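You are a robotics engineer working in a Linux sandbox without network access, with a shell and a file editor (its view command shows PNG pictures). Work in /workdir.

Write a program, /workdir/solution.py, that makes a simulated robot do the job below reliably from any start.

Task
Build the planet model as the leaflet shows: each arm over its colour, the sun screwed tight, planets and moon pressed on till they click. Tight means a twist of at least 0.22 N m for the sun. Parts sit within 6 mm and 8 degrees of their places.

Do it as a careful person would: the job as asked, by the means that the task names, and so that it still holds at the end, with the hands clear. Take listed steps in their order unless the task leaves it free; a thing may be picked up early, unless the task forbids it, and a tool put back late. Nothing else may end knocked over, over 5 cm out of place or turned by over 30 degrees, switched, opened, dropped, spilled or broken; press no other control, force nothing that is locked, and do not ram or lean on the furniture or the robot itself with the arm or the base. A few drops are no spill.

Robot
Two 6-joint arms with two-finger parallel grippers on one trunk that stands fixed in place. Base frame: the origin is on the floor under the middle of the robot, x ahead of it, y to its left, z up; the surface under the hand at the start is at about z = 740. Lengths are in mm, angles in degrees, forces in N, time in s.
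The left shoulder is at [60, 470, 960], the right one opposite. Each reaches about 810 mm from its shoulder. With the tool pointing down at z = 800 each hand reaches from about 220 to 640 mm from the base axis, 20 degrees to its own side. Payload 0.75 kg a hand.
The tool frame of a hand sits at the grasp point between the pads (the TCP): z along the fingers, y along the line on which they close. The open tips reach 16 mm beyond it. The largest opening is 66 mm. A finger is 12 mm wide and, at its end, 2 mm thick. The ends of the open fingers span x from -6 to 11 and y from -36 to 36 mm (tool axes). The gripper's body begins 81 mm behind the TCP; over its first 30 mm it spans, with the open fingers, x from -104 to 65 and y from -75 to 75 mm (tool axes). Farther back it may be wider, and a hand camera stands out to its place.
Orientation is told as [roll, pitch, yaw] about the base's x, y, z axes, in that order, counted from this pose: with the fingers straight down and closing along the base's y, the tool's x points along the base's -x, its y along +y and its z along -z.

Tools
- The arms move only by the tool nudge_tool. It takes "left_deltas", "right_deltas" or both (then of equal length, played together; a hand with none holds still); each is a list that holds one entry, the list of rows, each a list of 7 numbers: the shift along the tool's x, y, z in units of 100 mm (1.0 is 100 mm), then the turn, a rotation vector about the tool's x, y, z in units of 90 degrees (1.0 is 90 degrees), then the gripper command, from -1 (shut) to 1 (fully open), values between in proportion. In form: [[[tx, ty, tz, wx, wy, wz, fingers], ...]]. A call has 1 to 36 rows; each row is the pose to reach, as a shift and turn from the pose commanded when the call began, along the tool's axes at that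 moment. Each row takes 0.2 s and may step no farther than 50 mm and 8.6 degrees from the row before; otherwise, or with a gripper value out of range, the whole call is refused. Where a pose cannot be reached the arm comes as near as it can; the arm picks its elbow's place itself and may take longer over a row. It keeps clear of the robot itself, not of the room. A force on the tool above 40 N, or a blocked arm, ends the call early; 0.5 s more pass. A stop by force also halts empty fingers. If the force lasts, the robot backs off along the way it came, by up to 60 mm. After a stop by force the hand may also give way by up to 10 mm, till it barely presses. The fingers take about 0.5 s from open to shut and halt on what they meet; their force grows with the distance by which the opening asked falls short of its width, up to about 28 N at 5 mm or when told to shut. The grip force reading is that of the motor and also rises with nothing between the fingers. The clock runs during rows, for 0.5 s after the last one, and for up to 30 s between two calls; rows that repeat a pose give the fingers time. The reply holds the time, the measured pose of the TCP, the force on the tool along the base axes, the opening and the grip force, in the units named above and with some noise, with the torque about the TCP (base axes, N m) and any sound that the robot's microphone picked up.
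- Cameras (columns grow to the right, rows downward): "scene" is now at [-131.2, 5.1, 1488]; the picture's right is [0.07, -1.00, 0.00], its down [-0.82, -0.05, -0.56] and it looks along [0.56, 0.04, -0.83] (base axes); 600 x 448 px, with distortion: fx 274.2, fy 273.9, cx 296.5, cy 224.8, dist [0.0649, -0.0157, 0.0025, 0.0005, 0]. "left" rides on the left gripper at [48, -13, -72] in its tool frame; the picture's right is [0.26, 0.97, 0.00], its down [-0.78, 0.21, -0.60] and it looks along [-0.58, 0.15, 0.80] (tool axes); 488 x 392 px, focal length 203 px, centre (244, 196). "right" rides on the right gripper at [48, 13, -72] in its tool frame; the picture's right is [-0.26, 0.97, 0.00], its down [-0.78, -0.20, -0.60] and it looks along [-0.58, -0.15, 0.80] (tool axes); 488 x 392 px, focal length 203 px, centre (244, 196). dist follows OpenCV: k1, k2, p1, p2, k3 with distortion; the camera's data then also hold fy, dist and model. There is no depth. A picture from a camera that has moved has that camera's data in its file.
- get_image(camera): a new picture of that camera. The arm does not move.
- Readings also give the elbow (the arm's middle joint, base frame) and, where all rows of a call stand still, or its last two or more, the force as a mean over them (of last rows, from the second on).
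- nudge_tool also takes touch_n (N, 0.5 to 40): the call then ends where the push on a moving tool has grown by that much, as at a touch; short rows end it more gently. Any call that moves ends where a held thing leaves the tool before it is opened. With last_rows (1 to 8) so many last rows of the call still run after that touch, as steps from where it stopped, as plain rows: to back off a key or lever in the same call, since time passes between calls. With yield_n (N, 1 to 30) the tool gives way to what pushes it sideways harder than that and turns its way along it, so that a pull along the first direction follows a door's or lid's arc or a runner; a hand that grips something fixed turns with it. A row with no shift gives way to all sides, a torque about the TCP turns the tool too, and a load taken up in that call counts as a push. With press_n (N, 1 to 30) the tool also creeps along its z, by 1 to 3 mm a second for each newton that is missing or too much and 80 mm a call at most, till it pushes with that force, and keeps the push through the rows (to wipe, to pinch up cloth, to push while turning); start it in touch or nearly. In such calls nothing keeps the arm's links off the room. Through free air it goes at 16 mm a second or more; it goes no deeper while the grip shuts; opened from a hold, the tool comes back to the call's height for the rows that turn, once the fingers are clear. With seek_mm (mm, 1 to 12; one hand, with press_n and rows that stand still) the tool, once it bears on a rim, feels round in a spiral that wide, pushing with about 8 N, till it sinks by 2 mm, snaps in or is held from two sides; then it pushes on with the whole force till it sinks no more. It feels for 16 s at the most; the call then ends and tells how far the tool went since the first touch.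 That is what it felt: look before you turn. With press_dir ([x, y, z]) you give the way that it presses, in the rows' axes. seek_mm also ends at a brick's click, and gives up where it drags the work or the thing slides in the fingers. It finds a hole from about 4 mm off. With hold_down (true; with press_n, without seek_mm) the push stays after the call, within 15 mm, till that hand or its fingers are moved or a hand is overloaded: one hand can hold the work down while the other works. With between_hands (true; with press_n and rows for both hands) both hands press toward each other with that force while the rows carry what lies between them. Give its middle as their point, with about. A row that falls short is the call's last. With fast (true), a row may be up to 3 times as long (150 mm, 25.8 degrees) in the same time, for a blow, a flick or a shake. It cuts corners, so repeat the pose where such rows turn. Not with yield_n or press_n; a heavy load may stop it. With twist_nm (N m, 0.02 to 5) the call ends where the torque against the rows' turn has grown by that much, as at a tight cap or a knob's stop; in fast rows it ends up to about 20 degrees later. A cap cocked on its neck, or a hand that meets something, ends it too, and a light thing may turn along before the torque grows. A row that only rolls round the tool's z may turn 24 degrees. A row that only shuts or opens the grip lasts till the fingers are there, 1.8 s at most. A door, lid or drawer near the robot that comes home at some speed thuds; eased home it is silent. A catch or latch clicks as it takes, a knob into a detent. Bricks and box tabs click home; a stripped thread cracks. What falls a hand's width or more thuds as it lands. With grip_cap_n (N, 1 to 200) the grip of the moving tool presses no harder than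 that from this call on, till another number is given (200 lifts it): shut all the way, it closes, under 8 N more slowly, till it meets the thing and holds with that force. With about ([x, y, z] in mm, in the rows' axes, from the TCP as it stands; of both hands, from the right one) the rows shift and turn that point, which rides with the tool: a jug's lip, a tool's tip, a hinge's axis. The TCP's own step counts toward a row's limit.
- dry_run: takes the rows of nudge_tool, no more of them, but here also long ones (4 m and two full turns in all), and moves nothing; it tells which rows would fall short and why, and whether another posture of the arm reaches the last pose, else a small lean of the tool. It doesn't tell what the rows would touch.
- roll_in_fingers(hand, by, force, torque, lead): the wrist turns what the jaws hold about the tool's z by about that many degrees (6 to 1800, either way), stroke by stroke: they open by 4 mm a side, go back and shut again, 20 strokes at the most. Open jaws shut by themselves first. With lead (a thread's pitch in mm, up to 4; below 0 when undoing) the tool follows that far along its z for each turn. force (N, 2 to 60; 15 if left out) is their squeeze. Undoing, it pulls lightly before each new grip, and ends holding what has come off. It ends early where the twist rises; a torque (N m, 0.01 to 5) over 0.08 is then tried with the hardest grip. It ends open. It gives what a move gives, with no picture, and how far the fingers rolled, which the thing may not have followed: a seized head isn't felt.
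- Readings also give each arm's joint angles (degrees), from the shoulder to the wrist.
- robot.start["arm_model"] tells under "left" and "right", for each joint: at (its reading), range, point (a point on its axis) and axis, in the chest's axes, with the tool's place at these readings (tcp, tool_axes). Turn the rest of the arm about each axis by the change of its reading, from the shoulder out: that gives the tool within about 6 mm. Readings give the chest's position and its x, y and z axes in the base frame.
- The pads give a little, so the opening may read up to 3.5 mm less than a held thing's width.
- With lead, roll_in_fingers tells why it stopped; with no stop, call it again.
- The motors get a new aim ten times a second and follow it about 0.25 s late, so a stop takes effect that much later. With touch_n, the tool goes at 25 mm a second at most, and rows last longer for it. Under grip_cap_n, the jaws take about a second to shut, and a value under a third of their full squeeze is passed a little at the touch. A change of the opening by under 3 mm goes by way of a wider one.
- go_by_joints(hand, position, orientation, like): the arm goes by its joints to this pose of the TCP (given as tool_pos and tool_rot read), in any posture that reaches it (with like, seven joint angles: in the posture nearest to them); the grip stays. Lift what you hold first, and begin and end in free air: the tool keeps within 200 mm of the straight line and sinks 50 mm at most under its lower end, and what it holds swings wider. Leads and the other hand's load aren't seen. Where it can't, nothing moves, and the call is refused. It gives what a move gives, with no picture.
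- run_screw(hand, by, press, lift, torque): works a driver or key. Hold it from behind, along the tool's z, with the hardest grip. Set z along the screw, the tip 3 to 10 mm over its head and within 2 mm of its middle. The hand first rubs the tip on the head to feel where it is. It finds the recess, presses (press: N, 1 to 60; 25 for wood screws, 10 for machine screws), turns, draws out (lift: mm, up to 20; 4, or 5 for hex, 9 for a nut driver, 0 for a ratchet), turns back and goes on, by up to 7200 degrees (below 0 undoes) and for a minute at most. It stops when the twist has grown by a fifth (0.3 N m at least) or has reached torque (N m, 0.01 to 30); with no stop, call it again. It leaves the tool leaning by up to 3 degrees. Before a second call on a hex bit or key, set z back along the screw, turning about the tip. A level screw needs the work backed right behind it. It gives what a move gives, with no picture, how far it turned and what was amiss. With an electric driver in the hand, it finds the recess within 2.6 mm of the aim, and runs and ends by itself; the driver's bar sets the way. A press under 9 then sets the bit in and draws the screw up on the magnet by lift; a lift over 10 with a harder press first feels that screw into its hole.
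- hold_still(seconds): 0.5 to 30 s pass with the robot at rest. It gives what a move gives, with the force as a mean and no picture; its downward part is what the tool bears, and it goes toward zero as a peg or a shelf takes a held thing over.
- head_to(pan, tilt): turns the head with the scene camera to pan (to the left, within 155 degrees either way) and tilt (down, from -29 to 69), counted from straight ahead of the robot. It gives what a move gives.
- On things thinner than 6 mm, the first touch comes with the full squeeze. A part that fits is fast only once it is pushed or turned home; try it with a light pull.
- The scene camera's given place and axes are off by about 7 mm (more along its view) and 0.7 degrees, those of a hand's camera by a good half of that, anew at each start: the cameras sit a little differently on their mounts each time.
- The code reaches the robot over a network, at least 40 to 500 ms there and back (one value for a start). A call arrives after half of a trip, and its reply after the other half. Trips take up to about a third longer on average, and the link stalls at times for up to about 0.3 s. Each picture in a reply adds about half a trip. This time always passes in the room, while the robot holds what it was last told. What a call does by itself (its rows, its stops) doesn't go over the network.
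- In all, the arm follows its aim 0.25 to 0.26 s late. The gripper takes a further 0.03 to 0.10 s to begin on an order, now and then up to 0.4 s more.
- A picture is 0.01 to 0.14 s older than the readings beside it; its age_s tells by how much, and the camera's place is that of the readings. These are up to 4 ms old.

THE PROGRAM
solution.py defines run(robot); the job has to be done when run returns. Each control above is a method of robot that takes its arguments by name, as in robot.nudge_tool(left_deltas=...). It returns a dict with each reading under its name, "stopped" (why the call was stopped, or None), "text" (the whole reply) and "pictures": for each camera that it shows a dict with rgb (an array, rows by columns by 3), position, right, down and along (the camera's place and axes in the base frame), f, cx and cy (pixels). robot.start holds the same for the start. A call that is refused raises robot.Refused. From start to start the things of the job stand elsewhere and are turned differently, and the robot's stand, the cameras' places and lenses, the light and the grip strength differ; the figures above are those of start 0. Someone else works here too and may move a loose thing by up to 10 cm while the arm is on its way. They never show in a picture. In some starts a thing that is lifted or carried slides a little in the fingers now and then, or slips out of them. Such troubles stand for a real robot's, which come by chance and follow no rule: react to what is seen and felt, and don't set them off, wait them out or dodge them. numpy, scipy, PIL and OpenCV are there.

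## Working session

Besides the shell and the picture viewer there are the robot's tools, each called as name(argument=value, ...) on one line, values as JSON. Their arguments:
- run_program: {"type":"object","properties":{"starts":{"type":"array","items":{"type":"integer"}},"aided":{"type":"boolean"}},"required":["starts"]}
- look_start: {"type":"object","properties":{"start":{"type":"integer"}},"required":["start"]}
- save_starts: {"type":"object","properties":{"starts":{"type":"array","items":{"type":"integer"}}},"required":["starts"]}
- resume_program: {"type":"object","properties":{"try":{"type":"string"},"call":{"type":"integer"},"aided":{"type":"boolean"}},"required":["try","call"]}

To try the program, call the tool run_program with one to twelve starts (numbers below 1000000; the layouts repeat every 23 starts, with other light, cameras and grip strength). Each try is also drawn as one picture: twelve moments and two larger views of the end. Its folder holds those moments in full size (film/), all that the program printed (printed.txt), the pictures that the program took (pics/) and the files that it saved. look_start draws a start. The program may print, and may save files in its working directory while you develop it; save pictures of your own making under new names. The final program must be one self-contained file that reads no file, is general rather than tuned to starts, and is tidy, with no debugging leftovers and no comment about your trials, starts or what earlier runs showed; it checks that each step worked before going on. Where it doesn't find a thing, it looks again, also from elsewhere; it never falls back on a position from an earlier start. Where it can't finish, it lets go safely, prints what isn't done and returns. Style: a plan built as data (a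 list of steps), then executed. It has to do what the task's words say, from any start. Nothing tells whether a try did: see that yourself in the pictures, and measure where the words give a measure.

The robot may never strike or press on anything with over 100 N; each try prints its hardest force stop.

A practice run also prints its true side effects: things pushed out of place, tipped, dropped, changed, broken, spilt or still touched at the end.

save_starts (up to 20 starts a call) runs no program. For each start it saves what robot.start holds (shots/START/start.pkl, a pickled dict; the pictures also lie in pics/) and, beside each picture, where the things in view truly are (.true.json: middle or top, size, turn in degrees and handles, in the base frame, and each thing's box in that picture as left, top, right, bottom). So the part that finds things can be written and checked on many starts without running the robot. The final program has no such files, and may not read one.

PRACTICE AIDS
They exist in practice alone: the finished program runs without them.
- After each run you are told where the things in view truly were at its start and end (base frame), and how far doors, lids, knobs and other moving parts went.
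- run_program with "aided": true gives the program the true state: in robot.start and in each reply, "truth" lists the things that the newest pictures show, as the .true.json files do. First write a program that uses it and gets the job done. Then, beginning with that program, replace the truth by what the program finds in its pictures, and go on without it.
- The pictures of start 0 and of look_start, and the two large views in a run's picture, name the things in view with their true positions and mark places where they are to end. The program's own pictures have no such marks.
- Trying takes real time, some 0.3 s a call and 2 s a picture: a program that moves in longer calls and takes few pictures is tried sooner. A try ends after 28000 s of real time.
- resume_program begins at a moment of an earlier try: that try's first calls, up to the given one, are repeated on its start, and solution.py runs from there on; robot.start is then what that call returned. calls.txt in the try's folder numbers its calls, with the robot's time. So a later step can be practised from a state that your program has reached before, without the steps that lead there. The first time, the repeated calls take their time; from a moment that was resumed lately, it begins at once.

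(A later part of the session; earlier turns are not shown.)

```bash
cd /workdir && cat src/55_sight.py src/60_holds.py
```

```text
# ------------------------------------------------------------ seeing a part
# A paint is a few clusters of (redness, warmth, brightness): their middles, then their spreads.

PAINTS = {
    'wood': [(.121, .45, 4.8, .024, .05, .22), (.149, .52, 4.4, .023, .06, .35)],
    'yellow': [(-.048, .80, 4.9, .035, .12, .23), (-.114, 1.16, 4.4, .042, .15, .40)],
    'orange': [(.273, .60, 4.7, .034, .10, .23), (.270, .77, 4.5, .033, .08, .30),
               (.317, .94, 4.0, .052, .15, .31)],
    'red': [(.827, .53, 3.9, .132, .12, .34), (.729, .27, 4.5, .150, .06, .24)],
    'blue': [(-.065, -.03, 4.5, .177, .19, .46), (-.198, -.32, 4.4, .080, .06, .31)],
    'green': [(-.387, .44, 4.7, .070, .06, .25), (-.333, .57, 4.2, .160, .09, .31)],
    'grey': [(.096, .26, 4.2, .026, .07, .30), (.058, .12, 4.7, .018, .04, .26)],
    'white': [(.060, .19, 5.1, .017, .04, .24), (.079, .32, 4.5, .026, .06, .25)],
    'cream': [(.041, .35, 5.1, .015, .04, .25)],
    'brass': [(.020, .85, 4.5, .053, .11, .40), (.012, 1.46, 3.6, .055, .20, .23)],
    'gold': [(-.126, 1.46, 4.5, .098, .37, .42), (-.405, 2.32, 4.2, .100, .24, .25)],
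    'night': [(.063, -.18, 4.2, .028, .08, .21)],
}
TRAITS = np.array([[1, 0, 1 / 3], [-1.35, 1, 1 / 3], [.35, -1, 1 / 3]], 'f4')
CLUSTERS = np.vstack(list(PAINTS.values()))
CLUSTER_PAINT = np.array([name for name, clusters in PAINTS.items() for _ in clusters])
LOOK_ALIKE = ({'grey', 'white', 'cream'}, {'yellow', 'brass', 'gold'})


def likeness(rgb, paint):
    """From -1 for what is surely not this paint to 1 for what surely is."""
    traits = np.log(rgb + 6) @ TRAITS
    middles, weights = CLUSTERS[:, :3], 1 / (2.6 * CLUSTERS[:, 3:] ** 2)
    density = (np.concatenate([traits, -traits * traits], -1) @ np.c_[2 * weights * middles, weights].T.astype('f4')
               - ((weights * middles ** 2).sum(1) + np.log(CLUSTERS[:, 3:]).sum(1)).astype('f4'))
    kin = next((group for group in LOOK_ALIKE if paint in group), {paint})
    handicap = np.array([99 if name in kin else 2 * (name != 'wood') for name in CLUSTER_PAINT], 'f4')
    other = np.maximum((density - handicap).max(-1), -1)
    return np.tanh((density[..., CLUSTER_PAINT == paint].max(-1) - other) / 3)


def silhouettes(view, solids, pose):
    """For each solid in front of the camera: the corners of its outline, in space and in the picture."""
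    eye, shapes = pose.inverse()(view.pose.p), []
    for solid in solids:
        if np.isscalar(solid):
            near = min(solid / norm(eye), .9)
            solid = rim(solid * np.sqrt(1 - near ** 2), solid * near, 40) @ aligning(EZ, unit(eye)).T
        local = view.pose.inverse()(pose(solid))
        if local[:, 2].min() > 12:
            uv = local[:, :2] / local[:, 2:] * view.focal + view.centre
            order = cv2.convexHull(uv.astype('f4'), returnPoints=False)[:, 0]
            shapes.append((solid[order], uv[order], local[order, 2]))
    return shapes


def outline(view, part, pose):
    """Visible points of a part's outline: their places on it, outward normals, and which rim its bore."""
    shapes = silhouettes(view, part.solids, pose)
    bored = part.hole is not None and pose.inverse()(view.pose.p)[2] > part.hole[0, 2] + 20
    bores = silhouettes(view, [part.hole], pose) if bored else []
    rows = [np.zeros((0, 6))]
    for k, (corners, uv, depth) in enumerate(shapes + bores):
        sides = np.roll(uv, -1, 0) - uv
        lengths = norm(sides, axis=1)
        ends = np.cumsum(lengths)
        at = np.linspace(0, ends[-1], int(np.clip(ends[-1] / 2.5, 8, 70)), endpoint=False)
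        i = np.minimum(np.searchsorted(ends, at, 'right'), len(uv) - 1)
        j, share = (i + 1) % len(uv), 1 - (ends[i] - at) / np.maximum(lengths[i], 1e-6)
        spots = uv[i] + sides[i] * share[:, None]
        share = share * depth[i] / (share * depth[i] + (1 - share) * depth[j])
        points = corners[i] + (corners[j] - corners[i]) * share[:, None]
        keep, bore = view.shows(pose(points)), k >= len(shapes)
        for other in shapes[:k] + shapes[k + 1:] if not bore else []:
            normals = unit(np.roll(other[1], -1, 0) - other[1])[:, ::-1] * [1, -1]
            keep &= ((spots[:, None] - other[1]) * normals).sum(2).max(1) > 1.5
        normals = unit(sides[i])[:, ::-1] * ([-1, 1] if bore else [1, -1])
        rows.append(np.c_[points, normals, np.full(len(at), bore)][keep])
    rows = np.vstack(rows)
    return rows[:, :3], rows[:, 3:5], rows[:, 5] > 0


def own_colours(view, part, pose):
    """A likeness learnt from what the picture shows on the part and round about it."""
    mask = np.zeros(view.free.shape, 'u1')
    for solids, value in ((part.solids, 1), ([part.hole] * (part.kind == 'ring'), 0)):
        for _, uv, _ in silhouettes(view, solids, pose):
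            cv2.fillConvexPoly(mask, (uv * 8).astype('i4'), value, shift=3)
    inside, outside = (cv2.distanceTransform(area, cv2.DIST_L2, 3) for area in (mask, 1 - mask))
    samples = [np.log(view.raw[area & (view.free > 0)] * view.gain + 8)
               for area in ((inside > 2.5) & (inside < 12), (outside > 4) & (outside < 14))]
    if min(map(len, samples)) < 20:
        return None
    trees = [KDTree(colours[::1 + len(colours) // 400] @ TRAITS * [3, 2, 1]) for colours in samples]

    def judge(rgb):
        own, other = (tree.query(np.log(rgb + 8) @ TRAITS * [3, 2, 1], 12)[0].mean(-1) for tree in trees)
        return np.tanh(np.log((other + .03) / (own + .03)))
    return judge


def trace_part(view, part, pose, reach, judge):
    """Looks for the part's edge within reach (mm) of its outline: points, normals, offsets, success."""
    points, normals, bore = outline(view, part, pose)
    if not len(points):
        return points, normals, np.zeros(0), bore
    width = np.clip(round(reach * view.focal[0] / norm(pose.p - view.pose.p)), 2, 14)
    steps, row = np.arange(-width - 3, width + 3.01, .5), np.arange(len(points))[:, None]
    lines = view.project(pose(points))[:, None] + normals[:, None] * steps[:, None]
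    strip = sum(view.colours(lines + normals[:, None, ::-1] * [k, -k]) for k in (-.8, 0, .8)) / 3
    level = judge(strip) if judge else likeness(strip, part.paint)
    level = np.where(bore[:, None], 3 * np.log(strip.sum(2) + 20), level)
    level[sample(view.free, lines, cv2.INTER_NEAREST) == 0] = np.nan
    step = sum(level[:, 6 - k:-6 - k] - level[:, 6 + k:len(steps) - 6 + k] for k in (2, 4, 6)) / 3
    step = np.nan_to_num(step) * (1 - .3 * (steps[6:-6] / width) ** 2)
    window = step.argmax(1)[:, None] + np.arange(3, 10)
    sharp = (norm(strip[row, window + 1] - strip[row, window - 1], axis=2) + 1e-3) ** 4
    return points, normals, (sharp * steps[window]).sum(1) / sharp.sum(1), step.max(1) > .6


OUTLINE_BIAS = .4       # pixels by which a whole outline may seem wider or narrower than it is


def refit(part, pose, views, spread, reaches=(7, 4, 2, 1.2), judge=None, axes=np.eye(3)):
    """Fits a part's pose to its outline; spread tells how far it may shift along the axes, and turn.

    Returns the pose and the share of its visible outline that agrees with the pictures.
    """
    scale, start = np.r_[spread[:3], rad(spread[3:])], pose
    x, agreement = np.zeros(6), 0

    def placed(x):
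        return Pose(start.p + axes @ (x * scale)[:3], turn((x * scale)[3:]) @ start.R)

    for reach in reaches:
        slopes, gaps, count = [], [], 12
        for view in views:
            points, normals, offsets, good = trace_part(view, part, pose, reach, judge)
            here = view.project(pose(points[good]))
            slopes.append(np.transpose([((view.project(placed(x + d / 100)(points[good])) - here)
                                         * normals[good]).sum(1) * 100 for d in np.eye(6)]))
            gaps.append(offsets[good])
            count += len(points)
        if sum(map(len, gaps)) < 8:
            return start, 0
        gaps, change = np.concatenate(gaps), np.zeros(7)
        slopes = np.c_[np.vstack(slopes), np.full(len(gaps), OUTLINE_BIAS)]
        for size in np.geomspace(2 * reach, .5 + reach / 6, 6):
            weighted = slopes.T / (1 + ((gaps - slopes @ change) / size) ** 2) ** 2 * 40 / (40 + len(gaps))
            change = np.linalg.solve(weighted @ slopes + np.eye(7), weighted @ gaps - np.r_[x, 0])
        x = x + change[:6]
        pose, agreement = placed(x), (abs(gaps - slopes @ change) < 1.1).sum() / count
    return pose, agreement


def fit_held(part, held, view, doubt):
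    """Fits a part in the fingers, in the tool's frame: where it was, or where it has slid to.

    It may be turned by about doubt degrees.  One picture tells little of how far away it is.
    """
    view, fall = view.riding(view.tool), aligning(EZ, unit(view.tool.R[2] * [-1, 0, -1]))
    fits, ray = [], aligning(EZ, unit(held.p - view.pose.p))
    for pose in (held, refit(part, held, [view], [2, .5, 5, doubt, 10, doubt], (8, 6, 4, 2), None, fall)[0]):
        for _ in range(2):
            pose, merit = refit(part, pose, [view], [1.5, .8, .25, doubt, 1 + doubt, doubt], (3, 2, 1.2),
                                own_colours(view, part, pose), ray)
        fits.append((pose, merit))
    return fits[int(fits[1][1] > fits[0][1] + .08)]


def pin_edges(view, top):
    """Points on the outline of a pin's rod, stud and flange, and the outline's direction there."""
    across = unit(np.cross(top - view.pose.p, EZ))
    rows = [(side * radius, 0, z, 0, 0, 1) for side in (-1, 1)
            for radius, heights in ((2.9, np.arange(-45, -13, 1.5)), (2, np.arange(-5, -1, .7))) for z in heights]
    rows += [(x, y, -STUD - 1.2 * (y < 0), -y, x, 0) for x, y, _ in rim(4.6, 0, 30) if y < 0 or abs(x) > 2.3]
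    rows = np.reshape(rows, (-1, 2, 3)) @ [across, np.cross(EZ, across), EZ]
    return top + rows[:, 0], rows[:, 1]


def find_pin(views, top, reach):
    """Where the top of a bright metal pin is, and how well its edges stand out from what is near."""
    def strength(shifts):
        total = 0
        for view in views:
            points, along = pin_edges(view, top)
            across = .6 * unit(view.project(points + along / 10) - view.project(points))[:, ::-1] * [1, -1]
            uv = view.project(points + shifts[:, None])
            step = norm(np.log(view.colours(uv + across) + 20) - np.log(view.colours(uv - across) + 20), axis=2)
            total += np.tanh(step / .25) @ view.shows(points) / len(points)
        return total / len(views)

    coarse = table_grid(-reach, reach + .1, -reach, reach + .1, .5, 0).reshape(-1, 3)
    about = strength(coarse)
    fine = coarse[about.argmax()] + np.mgrid[-1:1.1:.2, -1:1.1:.2, -1:1.1:.25].reshape(3, -1).T
    close = strength(fine) - .02 * fine[:, 2] ** 2
    return top + fine[close.argmax()], close.max() - np.median(about)


WORK_AREA = (220, 880, -660, 660)


def best_views(views, part, pose, count=4):
    """The views that show the most of a part, from nearest."""
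    points = pose(np.vstack([part.spots, rim(part.radius, 0, 8)]))
    merits = np.array([view.shows(points).mean() ** 2 / norm(pose.p - view.pose.p) for view in views])
    return [views[i] for i in np.argsort(-merits)[:count] if merits[i] > .45 * merits.max() > 0]


def overhead(views, grid, measure):
    """The mean of measure(view, pixels) over a level grid, the nearer views counting more."""
    total, weights = np.zeros(grid.shape[:2], 'f4'), np.full(grid.shape[:2], .03, 'f4')
    for view in views:
        coarse = grid[::8, ::8]
        rows, columns = np.nonzero(view.shows(coarse) & (norm(coarse - view.pose.p, axis=2) < 460))
        if len(rows):
            patch = np.s_[8 * rows.min():8 * rows.max() + 8, 8 * columns.min():8 * columns.max() + 8]
            distance = norm(grid[patch] - view.pose.p, axis=2)
            weight = view.shows(grid[patch]) * (view.pose.p[2] - grid[0, 0, 2]) * 200 ** 2 / distance ** 3
            total[patch] += weight * measure(view, view.project(grid[patch]))
            weights[patch] += weight
    return total / weights


def best_matches(evidence, grid, stencils, count):
    """The best places and yaws for some stencils, given as (yaw, picture) and centred on the origin."""
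    scores = np.array([cv2.filter2D(evidence, -1, stencil, borderType=cv2.BORDER_CONSTANT)
                       for _, stencil in stencils])
    score, found = scores.max(0), []
    for _ in range(count):
        at = np.unravel_index(score.argmax(), score.shape)
        found.append(Pose(grid[at], rot_z(stencils[scores[(..., *at)].argmax()][0])))
        score[norm(grid - grid[at], axis=2) < 14] = -9
    return found


def footprint(part, yaw):
    """A stencil of 2 mm cells: plus on the part as seen from above, minus on a band about it."""
    shapes = [rim(part.radius, 0)] if part.foot else [solid @ rot_z(yaw).T for solid in part.solids]
    half = int(max(norm(shape[:, :2], axis=1).max() for shape in shapes) / 2) + 12
    inside = np.zeros((2 * half + 1,) * 2, 'u1')
    for shape in shapes:
        cv2.fillConvexPoly(inside, cv2.convexHull(np.round(shape[:, :2] / 2 + half).astype('i4')), 1)
    away = 2 * cv2.distanceTransform(1 - inside, cv2.DIST_L2, 5)
    band = (away > 2 + part.radius / 4) & (away < 7 + part.radius / 2)
    if part.kind == 'ring':
        cv2.circle(inside, (half, half), 8, 0, -1)
    return (inside / inside.sum() - band / band.sum()).astype('f4')


def guesses(part, views, area, ground, taken):
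    """Likely poses of a part in an area of the table, away from the balls that are taken."""
    height = {'arm': 7, 'collar': 11, 'ring': 17}.get(part.kind, part.foot)
    grid = table_grid(*area, 2, TABLE + height)
    grid[ground(grid) > TABLE + RING_STAND + 2] += EZ * FACE
    evidence = overhead(views, grid, lambda view, uv: likeness(view.colours(uv), part.paint) + 1)
    for x, y, _, radius in taken:
        at = np.round((np.array([x, y]) - grid[0, 0, :2]) / 2).astype(int)
        cv2.circle(evidence, at.tolist(), int(radius / 2 + 2), 0, -1)
    yaws = rad(np.arange(0, 360, 4)) if part.kind == 'arm' else [0]
    found = best_matches(evidence, grid, [(yaw, footprint(part, yaw)) for yaw in yaws], 4)
    return [pose - EZ * {'arm': 4, 'collar': 8, 'ring': 2}.get(part.kind, 0) for pose in found]


def painted(view, part, pose):
    """How much of a ball's paint shows where its socket and ledge would stick out, in pixels."""
    mask = np.zeros(view.free.shape, 'u1')
    for solids, value in ((part.solids[1:], 1), (part.solids[:1], 0)):
        for _, uv, _ in silhouettes(view, solids, pose):
            cv2.fillConvexPoly(mask, (uv * 8).astype('i4'), value, shift=3)
    return likeness(view.raw[(mask & view.free) > 0] * view.gain, part.paint).sum()


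def lying_poses(part, centre, views):
    """Likely poses of a ball on its side, each with its tilt's doubt and a bonus for the socket seen.

    A big ball may lie with its socket in the air; a small one is easily taken end for end.
    """
    steady = [tilt for tilt, _ in part.rests]
    loose = np.arange(steady[0] + .25, 2.6, .25) if part.radius > 15 else []
    upright, found = sum(painted(view, part, Pose(centre)) for view in views), []
    for tilts, doubt, cost in ((steady, 1.5, 0), (loose, 8, .04)):
        poses = [Pose(centre, rot_z(yaw) @ rot_y(tilt)) for yaw in rad(np.arange(0, 360, 10)) for tilt in tilts]
        gains = [sum(painted(view, part, pose) for view in views) - upright for pose in poses]
        if poses:
            found.append((poses[np.argmax(gains)], doubt, .03 * np.tanh(max(gains) / 20 - 1) - cost))
    if part.radius < 9:
        pose, doubt, bonus = found[0]
        found.append((Pose(pose(-EZ * SOCKET), rot_z(np.pi) @ pose.R), doubt, bonus))
    return found


def examine(part, guess, views, ground, rise=5.):
    """Fits a part that rests on the ground, about rise off a guess; returns its pose and how well it fits."""
    def judged(pose, merit):
        floors = ground(pose.p + rim(part.radius / 2, 0, 8))
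        above = pose.p[2] - (part.radius if part.foot and pose.tilt > 0 else part.foot)
        amiss = max(floors.min() - above, above - floors.max(), 0) - 2
        return pose, merit - np.clip(.03 * amiss, 0, .3)

    views, shift = best_views(views, part, guess), [10, 10, rise]
    if not views:
        return guess, 0
    turning = [0, 0, 8 * (part.kind == 'arm')]
    fits = [judged(*refit(part, guess, views, shift + turning, (9, 6, 4, 2, 1.2)))]
    for lying, doubt, bonus in lying_poses(part, fits[0][0].p, views) if part.foot and fits[0][1] > .1 else ():
        lying, merit = judged(*refit(part, lying, views, shift + [doubt, doubt, 15], (5, 3, 2, 1.2)))
        fits.append((lying, merit + bonus))
    return max(fits, key=lambda fit: fit[1])


def find_boards(views):
    """The poses of the two parts boards, by their rims and their paler wood."""
    def ridges(view, uv):
        light = np.log(view.colours(uv).sum(2) + 20)
        return np.minimum(abs(cv2.GaussianBlur(light, (0, 0), .7) - cv2.GaussianBlur(light, (0, 0), 2.5)), .06)

    grid, poses = table_grid(*WORK_AREA, 2, TABLE + BOARD), []
    evidence, cells = overhead(views, grid, ridges), table_grid(-160, 161, -160, 161, 2, 0)
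    for (size, _), side in zip(BOARDS, (1, -1)):
        stencils = []
        for yaw in rad(np.arange(-10, 10.1)):
            out = (abs(cells @ rot_z(yaw))[..., :2] - size).max(2)
            edge, beside = abs(out + 2) < 5, (abs(out + 2) > 8) & (abs(out + 2) < 16)
            stencils.append((yaw, (edge / edge.sum() - beside / beside.sum()).astype('f4')))
        poses += best_matches(evidence * (side * grid[..., 1] > 0), grid, stencils, 1)
    return [pose - EZ * BOARD for pose in poses]


def board_ground(poses):
    ground = Floor()
    for pose, ((x, y), _) in zip(poses, BOARDS):
        for grown, height in ((1, BOARD_RIM), (-7, BOARD)):
            ground.lay(pose(box((-x - grown, x + grown), (-y - grown, y + grown), (height,))))
    ground.lay(poses[1](rim(16, RING_STAND)))
    return ground


# ------------------------------------------------------ ways to hold a part

SPINS = [Pose(R=rot_z(a)) for a in rad(np.arange(0, 360, 15))]


@dataclass
class Hold:
    """The tool's pose in a part's frame, the width that it grips and its opening on the way in."""
    tool: Pose
    width: float
    opening: float
    cost: float = 0

    def spun(self, spin):
        return replace(self, tool=spin @ self.tool)


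def hold_at(point, azimuth, lean, overlap, width, play, cost, middle=PAD_MIDDLE):
    R = leaning(azimuth, lean)
    return Hold(Pose(point - R @ [middle, 0, TIP - overlap], R), width, min(width + play, FULL_OPENING), cost)


def clears_socket(part, hold):
    x, y, z = hold.tool.inverse()(part.balls[1, :3])
    return depth_outside(np.array([x, abs(y) - part.radius, z]), FINGER[0]) > part.balls[1, 3] + 1


def holds(part, for_fitting, tight):
    """Groups of holds; those of a group differ only by a spin that leaves the part's shape as it is.

    Tight holds are shallower and open less, for parts in narrow places.
    """
    groups, play = [], 9 if tight else 14
    for lean in rad(np.arange(-45 * part.lying, 76, 3.75 if tight else 7.5)):
        cost, overlap = (lean / .7) ** 2, max((5 - 5 * np.sin(lean)) / np.cos(lean), 1.5)
        if part.kind == 'arm':
            azimuths = (30, 150, -30, -150) + (90, -90) * (tight and not for_fitting)
            groups += [[hold_at(EZ * (8 + 3 * tight), azimuth, lean, overlap, HUB_FLATS, play, cost)]
                       for azimuth in rad(azimuths)]
            continue
        if part.kind == 'collar':
            hold = hold_at(EZ * (9 + 3 * tight), 0, lean, overlap + 1, 22, play, cost)
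        elif part.kind == 'ring':
            hold = hold_at(EZ * 2, 0, lean, 5, 58, play, cost)
        elif part.kind == 'sun':
            if for_fitting and lean > 0:
                continue
            hold = hold_at(np.zeros(3), 0, lean, 9, 50, play + 2, cost, 0 if for_fitting else PAD_MIDDLE)
        else:
            overlap = min(8, part.radius - 2) * (.5 if tight else .75 if part.lying else 1)
            width = 2 * max(part.radius, *(solid[:, 0].max() for solid in part.solids[1:]))
            hold = hold_at(np.zeros(3), 0, lean, overlap, width, play, (2 * lean - .6) ** 2 * for_fitting,
                           PAD_MIDDLE + 2.5 * (tight and lean > .7))
        groups.append([hold.spun(spin) for spin in SPINS])
        if tight and part.lying:
            level = [other.spun(Pose(R=part.pose.R.T)) for other in groups[-1]]
            groups.append([other for other in level if clears_socket(part, other)])
    return groups


def effort(arm, room, tool, opening, rises=(0, 12, 30, 60)):
    """How awkward it is to come down to a tool pose; infinite where the arm cannot."""
    qs = [arm.reach(tool)]
    if qs[0] is None:
        return np.inf
    floor, things = room.hand_gaps(tool, opening)
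    for rise in rises[1:]:
        if min(floor, things - 1) < .5 or arm.reach(tool + EZ * rise) is None:
            return np.inf
        things = min(things, room.hand_gaps(tool + EZ * rise, opening)[1])
    low = min(floor, (tool(BODY_POINTS)[:, 2] - room.floor(tool(BODY_POINTS))).min() / 4)
    q = qs[0]
    return (np.inf if min(low, things - 1) < .5 else
            6 / things + .7 / low + (q[3] / 1.1) ** 2 + (.38 / q[4]) ** 3 + (q[5] / 2.4) ** 4
            + max(arm.stretch(tool) - WRIST_REACH, 0) / 2 + 4 * max(deg(q[1]) - 67.5, 0) ** 2)


def cheapest(options):
    return min(options, key=lambda option: option[0], default=(np.inf, None))


def best_target(arm, room, part, hold, targets):
    """The best of some (cost, pose) for a held part; a round one may be spun about the vertical.

    A planet that is to stay lying is best stood up next if its socket points away from the arm.
    """
    poses = [(cost + 4 * unit((pose.p - arm.base.p) * [1, 1, 0]) @ spin.R @ pose.R[:, 2], Pose(pose.p, spin.R @ pose.R))
             for cost, pose in targets for spin in (SPINS[:1] if part.kind == 'arm' else SPINS)]
    return cheapest((cost + effort(arm, room, pose @ hold.tool, hold.width + 8), pose) for cost, pose in poses)


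def plan_transfer(arms, room, part, targets, for_fitting, tight):
    """The best (cost, arm, hold, target) to take a part from where it is to one of some (cost, pose)."""
    plans = []
    for arm in arms:
        for group in holds(part, for_fitting, tight):
            cost, hold = cheapest((effort(arm, room, part.pose @ hold.tool, hold.opening), hold) for hold in group)
            if cost < np.inf:
                more, target = best_target(arm, room, part, hold, targets(arm))
                plans.append((cost + more + hold.cost, arm, hold, target))
    return cheapest(plans)
```

```bash
cd /workdir && cat src/70_shop.py src/90_plan.py dev/log.py dev/tr.py dev/rec.py dev/t_r.py
```

```text
# ----------------------------------------------------------- the work place

PARKED = {'left': rad([10, -25, 115, 0, 85, 0]), 'right': rad([-10, -25, 115, 0, 85, 0])}
SURVEY = ((660, 70), (660, 260), (660, 450), (480, 480), (480, 280), (300, 480), (300, 280), (320, 60))
DECK = (box((0, 183), (-800, 800), (838,)), box((0, 168), (350, 800), (1000,)), box((0, 168), (-800, -350), (1000,)))
GOOD_FIT = .45


class Workshop:
    """What is known of the table, and the moves and looks that keep it so."""

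    def __init__(self, robot):
        self.robot = robot
        self.arms = [Arm(robot, side) for side in SHOULDER]
        self.parts = make_parts()
        self.dial = None
        self.ground = Floor()
        self.clutter = self.ground.height + 125
        self.pegs = np.zeros((0, 4))
        self.views, self.sightings, self.dial_places = [], [], []
        self.working = None
        self.missed = set()

    # ---- moving

    def room(self, without=None):
        floor = self.ground.under(self.clutter)
        floor.lay(self.dial(rim(102, 0, 40)))
        for block in DECK:
            floor.lay(block)
        balls = [self.pegs] + [part.placed_balls() for part in self.parts.values()
                               if part.pose and part is not without]
        if without is not self.dial:
            balls.append(self.dial.carry(beads(EZ * 10, EZ * (STUD_TOP - 5), 5.8)))
        return Room(floor, np.vstack(balls + [[[0, 0, 0, 1]]]))

    def travel(self, arm, goal, hold=2):
        """Takes a hand, with what it holds, over everything to a joint vector."""
        if self.working not in (None, arm):
            self.park()
        self.working = arm
        balls = arm.load.placed_balls(arm.held) if arm.load else None
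        for stop in [PARKED[arm.side]] * arm.lost + [goal]:
            legs = self.room(arm.load).route(arm, arm.q, stop, max(arm.opening, arm.width), balls)
            arm.follow(legs, hold=hold, step=30 if arm.load else 44)
            if arm.lost:
                arm.resume()
        astray = abs(arm.q - goal)[:4].max()
        arm.lost = bool(astray > rad(12) or astray > rad(2.5) and norm(arm.tool.p - arm.forward(goal).p) > 18)
        if arm.lost:
            raise Trouble(f'the {arm.side} hand did not get where it was sent')

    def park(self):
        if self.working:
            self.travel(self.working, PARKED[self.working.side], hold=0)
            self.working = None

    # ---- looking

    def vantages(self, arm, at, distances, leans, swings=(0,), rolls=(0,)):
        """Free joint vectors from which the hand's camera looks at a point."""
        room, toward = self.room(), bearing(at - arm.base.p)
        turns = [leaning(toward + swing, lean) @ rot_z(roll)
                 for lean in rad(leans) for swing in rad(swings) for roll in rad(rolls)]
        qs = [arm.reach(Pose(at - R @ [20, 0, distance], R), True) for distance in distances for R in turns]
        return [q for q in qs if q is not None and room.clearance(arm, q, FULL_OPENING) > 25]

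    def look(self, arm, q):
        if not arm.load:
            arm.opening = FULL_OPENING
        self.travel(arm, q)
        return self.review(arm.view())

    def review(self, view):
        """Notes the loose parts in whose place a view shows bare wood."""
        for part in self.parts.values():
            if part.pose and not part.fitted and part is not view.arm.load:
                spots = part.pose(part.spots)
                points = spots[view.shows(spots) & (norm(spots - view.pose.p, axis=1) < 330)]
                colours = view.colours(view.project(points)[None])[0] if len(points) else np.zeros((0, 3))
                bare = (likeness(colours, 'wood') > .2) & (likeness(colours, part.paint) < -.8)
                if bare.sum() > .4 * len(spots) and bare.mean() > .7:
                    log('missed', part.name, truth_gap(self, part))
                    self.missed.add(part)
        return view

    def find_dial(self):
        """Finds the dial with the head's camera, and the big things about it."""
        for pan, tilt in ((0, 48), (15, 56), (-15, 56), (0, 64)):
            self.robot.head_to(pan=pan, tilt=tilt)
            scene = View(self.robot.get_image(camera='scene')['pictures']['scene'])
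            dial, match = spot_dial(scene, [500, 0], 260, rad(np.arange(0, 360, 8)))
            if match > .55:
                self.dial, _ = fit_dial(scene, dial, True)
                return scene
        raise Trouble('the star dial is not to be seen')

    def sight_dial(self, arm, count, distances):
        """Looks at the dial from very different postures, as sightings for the calibration."""
        options = self.vantages(arm, self.dial.p, distances, (0, 12, 25, 40, 55), (-50, -25, 0, 25, 50),
                                range(-150, 151, 50))
        chosen = [min(options, key=lambda q: norm((q - arm.q) * JOINT_SCALE))]
        while len(chosen) < count:
            chosen.append(max(options, key=lambda q: min(norm((q - c) * [1, 1, 1, .6, 1, .5]) for c in chosen)))
        for q in sorted(chosen, key=lambda q: q[5]):
            view = self.look(arm, q)
            self.views.append(view)
            dial, _ = spot_dial(view, self.dial.p, 130, self.dial.yaw + rad(np.arange(-12, 13, 4)))
            dial, count = fit_dial(view, dial, False)
            if count > 100:
                self.sightings.append((view, view.pose.inverse() @ dial, len(self.dial_places) - 1))

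    def recalibrate(self):
        """Calibrates on all sightings; those of the dial's last place are dropped if they disagree."""
        places, gaps = calibrate(self.arms, self.sightings, self.dial_places)
        log('calibrated', len(gaps), np.sort(gaps)[-4:], places[-1].p, deg(places[-1].yaw))
        if (gaps > 3).sum() > 2:
            self.sightings = [sighting for sighting in self.sightings if sighting[2] < len(places) - 1]
            self.dial_places = calibrate(self.arms, self.sightings, self.dial_places[:-1])[0]
            raise Trouble('the dial has moved while it was looked at')
        self.dial_places, self.dial = places, places[-1]
        for view in self.views:
            view.locate()

    def sweep(self, arm):
        """Looks over the arm's half of the table."""
        for x, y in SURVEY:
            at = np.array([x, y if arm.side == 'left' else -y, TABLE + 10])
            options = (q for lean in range(0, 61, 12) for q in self.vantages(arm, at, (160, 220, 280), (lean,)))
            q = next(options, None)
            if q is not None:
                self.views.append(self.look(arm, q))

    def look_alikes(self, part):
        """Balls over what might pass for a part: all the dial till it stands at its site, then one arrow."""
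        if self.ground(self.dial.p) < TABLE + FACE - 5:
            return [[*self.dial.p, 98]]
        paint = 'yellow' if part.paint in LOOK_ALIKE[1] else 'grey' if part.paint in LOOK_ALIKE[0] else part.paint
        arrow = self.dial @ Pose(R=rot_z(ARROWS.index(paint) * np.pi / 3))
        return arrow.carry([[0, 0, 0, 20], [45, 0, 0, 8], [60, 0, 0, 3]])

    def identify(self, wanted, views, area=WORK_AREA):
        """Finds these parts in some views; where two would share a place, the better fit has it."""
        for part in wanted:
            part.pose = None
        for batch in ([p for p in wanted if p.kind == 'arm'], [p for p in wanted if p.kind != 'arm']):
            known = [p.placed_balls()[p.balls[:, 2] < 8] for p in self.parts.values() if p.pose]
            fits = [(*examine(part, guess, views, self.ground), part) for part in batch
                    for guess in guesses(part, views, area, self.ground, np.vstack([self.look_alikes(part)] + known))]
            for pose, merit, part in sorted(fits, key=lambda fit: -fit[1]):
                if merit > .35 and not part.pose and all(
                        norm(pose.p - other.pose.p) > .8 * (part.radius + other.radius)
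                        for other in self.parts.values() if other.pose):
                    part.pose = pose
                    log('found', part.name, pose.p, deg([pose.yaw, pose.tilt]), round(merit, 2), truth_gap(self, part))

    def survey(self):
        for arm in self.arms:
            arm.follow([PARKED[arm.side]])
        scene = self.find_dial()
        self.clutter = np.maximum(self.clutter, clutter_heights(scene, self.ground, self.dial))
        self.views, self.sightings, self.dial_places, seen = [], [], [self.dial], self.dial
        for arm in self.arms:
            self.sight_dial(arm, 9, (160, 220, 280))
            self.sweep(arm)
        self.recalibrate()
        scene.pose = self.dial @ seen.inverse() @ scene.pose
        boards = find_boards(self.views)
        self.ground = board_ground(boards)
        self.pegs = np.vstack([pose.carry(pegs) for pose, (_, pegs) in zip(boards, BOARDS)])
        self.identify(list(self.parts.values()), self.views)
        self.missed.clear()
        self.clutter = clutter_heights(scene, self.ground, self.dial)
        for part in self.parts.values():
            self.trim_clutter(part)

    def trim_clutter(self, part):
        """What the head's camera took for clutter close to a part is the part itself."""
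        if part.pose:
            grid = self.ground.grid[..., :2]
            away = np.min([norm(grid - ball[:2], axis=2) - ball[3] for ball in part.placed_balls()[::3]], 0)
            self.clutter = np.minimum(self.clutter, TABLE + np.maximum(away - 28, 0) ** 1.3)

    def search(self, part):
        """Looks for a part that is not where it was: round that place first, then everywhere."""
        last = part.pose.p if part.pose else None
        if last is not None:
            arm, views = min(self.arms, key=lambda arm: norm(arm.base.p - last)), []
            for spot in [np.zeros(3), *rim(85, 0, 5)]:
                at = np.array([*(last + spot)[:2], TABLE + 10])
                options = (q for lean in range(0, 61, 12) for q in self.vantages(arm, at, (160, 220, 280), (lean,)))
                views += [self.look(arm, q) for q in islice(options, 1)]
            self.identify([part], views, (last[0] - 220, last[0] + 220, last[1] - 220, last[1] + 220))
        if not part.pose:
            self.views = []
            for arm in self.arms:
                self.sweep(arm)
            self.identify([part], self.views)
        self.missed.discard(part)
        if not part.pose:
            raise Trouble(f'the {part.name} is not to be found')
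        self.trim_clutter(part)

    def find_missed(self):
        for part in [part for part in self.parts.values() if part in self.missed]:
            self.search(part)

    def side_view(self, arm, part, tool):
        """A view of a part from above and beside the tool pose that is to grip it."""
        room, options = self.room(), []
        points = part.pose(np.vstack([part.spots, rim(part.radius + 8, 0, 8)]))
        for shift in np.vstack([rim(55, 65, 8), rim(35, 85, 8), [[0, 0, 60]]]):
            q, preview = arm.reach(tool + shift, True), copy(arm.last_view)
            if q is not None and room.clearance(arm, q, FULL_OPENING) > 12:
                preview.pose = (tool + shift) @ arm.mount
                rays = unit(np.array([preview.pose.p, (tool @ arm.mount).p + EZ * 25]) - part.pose.p)
                options.append((-preview.shows(points).mean() ** 2 * (.1 + norm(rays[0] - rays[1])), q))
        return [self.look(arm, cheapest(options)[1])] if options else []


# ------------------------------------------------------------------ the plan

PLANETS = [('green planet', 'green'), ('grey planet', 'grey'), ('white moon', 'blue', 1), ('blue planet', 'blue'),
           ('yellow planet', 'yellow'), ('orange planet', 'orange'), ('red planet', 'red')]
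# A step that finds its part already fitted checks it by sight.
PLAN = [
    ('find the dial and the parts', Builder.survey, ()),
    ("clear the dial's way", Builder.clear_the_way, ()),
    ('slide the dial within reach', Builder.slide_dial, ()),
    *((f'put on the {colour} arm', Builder.thread_on, (colour + ' arm', level, colour))
      for level, colour in enumerate(('yellow', 'orange', 'red', 'blue', 'green', 'grey'))),
    ('put on the brass collar', Builder.thread_on, ('brass collar', 6)),
    ('screw the sun tight', Builder.screw_on, ('sun',)),
    *((f'press on the {planet[0]}', Builder.press_on, planet) for planet in PLANETS),
    ('lay the ring on the yellow planet', Builder.lay_on, ('planet ring', 'yellow planet')),
    *((f'see that the {planet[0]} is still on', Builder.press_on, planet)
      for planet in PLANETS if planet[0] != 'yellow planet'),
    ('see that the ring is still on', Builder.lay_on, ('planet ring', 'yellow planet')),
    ('take the hands clear', Builder.park, ()),
]
ATTEMPTS = 4


def carry_out(builder, words, action, arguments):
    """Tries a step until it has worked; tells whether it has."""
    for _ in range(ATTEMPTS):
        try:
            action(builder, *arguments)
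            return True
        except (Trouble, builder.robot.Refused) as trouble:
            print(f'While trying to {words}: {trouble}.')
            log('TROUBLE', trouble, 'call', builder.robot.n)
        for _ in range(ATTEMPTS):
            try:
                builder.recover()
                break
            except (Trouble, builder.robot.Refused) as trouble:
                print(f'While recovering: {trouble}.')
                log('TROUBLE', trouble, 'call', builder.robot.n)
    return False


def run(robot, builder=None, first=0):
    builder = builder or Builder(robot)
    for k, step in list(enumerate(PLAN))[first:]:
        if not carry_out(builder, *step):
            print('Not done: ' + '; '.join(words for words, _, _ in PLAN[k:-1]) + '.')
            carry_out(builder, *PLAN[-1])
            return
        checkpoint(builder, f'step {k}')
    print('Not sure: ' + '; '.join(builder.doubts) + '.' if builder.doubts else 'The planet model is built.')


import pickle, time
np.set_printoptions(precision=1, suppress=True, linewidth=250)
TRUTH = {}; T0 = [time.time()]; LOGF = [None]
def log(*a): print(f'{time.time() - T0[0]:4.0f}', *[np.round(x, 2) if isinstance(x, float) else x for x in a], file=LOGF[0], flush=True)
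def heard(arm):
    import re
    t = ' '.join(l for l in arm.heard.split('\n') if re.search('sound|click|thud|crack|heard|left the|microphone', l)); arm.heard = ''; return t[:200]
def keep(*a): pass
def truth_gap(shop, part, pose=None):
    pose = pose or part.pose; t = TRUTH.get(part.name); d = TRUTH.get('star dial')
    if not t or not d: return ''
    tp = true_pose(part, t); td = Pose([*d['centre'][:2], 760.5], rot_z(rad(d['yaw'])))
    e = (pose.p - shop.dial.p) - (tp.p - td.p)
    return f'[err {e} tilt {t["tilt"]}]'
def truth_now(shop, arm, part):
    if not TRUTH: return ''
    TRUTH.pop(part.name, 0); arm.robot.get_image(camera=arm.side); t = TRUTH.get(part.name); d = TRUTH.get('star dial')
    if not t or not d: return f'[dial {d and d["centre"]} {d and d["yaw"]}]'
    td = Pose([*d['centre'][:2], 760.5], rot_z(rad(d['yaw']))); r = td.inverse() @ true_pose(part, t)
    return f'[true {r.p} yaw {deg(r.yaw):.0f} tilt {t["tilt"]} dial {d["centre"]} {d["yaw"]} {d["tilt"]}]'
def truth_held(shop, arm, held):
    t = TRUTH.get(arm.load.name)
    return truth_gap(shop, arm.load, arm.tool @ held) + f' mine {deg((arm.tool @ held).tilt):.0f}' if t else ''
def truth_pin(shop, carrier, x, top):
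    t = TRUTH.get(carrier.name); d = TRUTH.get('star dial')
    return f'[yaw {deg(wrap(rad(t["yaw"]) - bearing(top - shop.dial.p))):.1f}]' if t and d else ''
def flat(o, seen):
    if isinstance(o, (Pose, Part, Floor, View, Linkage)):
        if id(o) not in seen:
            seen[id(o)] = 0
            d = {k: flat(v, seen) for k, v in vars(o).items() if k not in ('robot', 'reply', 'free', 'grid')}
            return ('OBJ', type(o).__name__, id(o), d)
        return ('REF', id(o))
    if isinstance(o, set): return ('SET', [flat(x, seen) for x in o])
    if isinstance(o, (list, tuple)): return type(o)(flat(x, seen) for x in o)
    if isinstance(o, dict): return {k: flat(v, seen) for k, v in o.items()}
    return o
def unflat(o, seen):
    if isinstance(o, tuple) and len(o) and isinstance(o[0], str) and o[0] == 'SET': return {unflat(x, seen) for x in o[1]}
    if isinstance(o, tuple) and len(o) and isinstance(o[0], str) and o[0] == 'REF': return seen[o[1]]
    if isinstance(o, tuple) and len(o) and isinstance(o[0], str) and o[0] == 'OBJ':
        c = globals()[o[1]]; x = seen[o[2]] = Floor() if c is Floor else c.__new__(c)
        vars(x).update({k: unflat(v, seen) for k, v in o[3].items()}); return x
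    if isinstance(o, (list, tuple)): return type(o)(unflat(x, seen) for x in o)
    if isinstance(o, dict): return {k: unflat(v, seen) for k, v in o.items()}
    return o
def checkpoint(b, name):
    if LOGF[0]:
        log('CHECKPOINT', name, 'call', b.robot.n)
        pickle.dump(flat({k: [] if k in ('views', 'sightings') else v for k, v in vars(b).items() if k != 'robot'}, {}), open(f'ck_{b.robot.n}.pkl', 'wb'))
def restore(robot, path):
    b = Builder.__new__(Builder); vars(b).update(unflat(pickle.load(open(path, 'rb')), {})); b.robot = robot
    for arm in b.arms: arm.robot = robot; arm.reply = robot.start if robot else None
    for k, v in dict(missed=set(), doubts=[], screwed=0, pressed=set()).items(): vars(b).setdefault(k, v)
    for arm in b.arms: vars(arm).setdefault('load', None)
    h = b.ground.height; m = ((h > 741) & (h < 758)).astype('u1')
    if not np.any(abs(h - 750.5) < .1): h[(m > 0) & (cv2.erode(m, np.ones((7, 7))) == 0)] = 750.5
    if len(b.dial_places) > 1: b.ground.lay(b.dial(rim(100, 0, 40)))
    fresh = make_parts()
    for n, p in b.parts.items(): vars(p).update({k: v for k, v in vars(fresh[n]).items() if k not in ('pose', 'fitted')})
    return b

def true_pose(part, t):
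    c = np.array(t['centre'], float); yaw = rad(t['yaw']); lo, hi = t['foot_top_z']
    if part.kind == 'arm':
        d = rot_z(yaw)[:, 0]; return Pose([*(c - (t['size'][0] / 2 - 11) * d)[:2], lo], rot_z(yaw))
    if part.kind in ('collar', 'ring'): return Pose([*c[:2], lo], rot_z(yaw))
    return Pose(c + EZ * (part.foot - t['size'][2] / 2) * np.cos(rad(t['tilt'])), rot_z(yaw))


def _pack(r):
    r = dict(r)
    if r.get('pictures'):
        r['pictures'] = {k: dict(v, rgb=cv2.imencode('.png', np.asarray(v['rgb']))[1].tobytes()) for k, v in r['pictures'].items()}
    return r
class Recorder:
    def __init__(s, robot):
        s.robot = robot; s.start = robot.start; s.Refused = robot.Refused; s.f = open('rec.pkl', 'wb'); s.n = 0; s.last = robot.start
        pickle.dump(('start', {}, _pack(robot.start)), s.f); s.t = {}
    def __getattr__(s, name):
        def call(**kw):
            t = time.time()
            try: r = getattr(s.robot, name)(**kw)
            except s.Refused as e:
                pickle.dump((name, kw, str(e)), s.f); raise
            TRUTH.update({t['name']: t for t in r.get('truth') or []}); s.n += 1; s.last = r; s.t[name] = s.t.get(name, 0) + time.time() - t
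            pickle.dump((name, kw, _pack(r)), s.f); s.f.flush()
            return r
        return call
_run = run
def run(robot):
    r = Recorder(robot); t = T0[0] = time.time(); LOGF[0] = open('log.txt', 'w')
    try: _run(r)
    except Exception as e:
        import traceback; traceback.print_exc(file=LOGF[0]); print('EXC', repr(e))
    finally: log('real', round(time.time() - t), {k: round(v) for k, v in r.t.items()}, 'calls', r.n)

_plan = run
def run(robot):
    b = restore(robot, '/workdir/runs/023_start25/ck_70.pkl')
    for a in b.arms: a.lost = True
    robot.head_to(pan=0, tilt=55)
    _plan(robot, b, 11)
```

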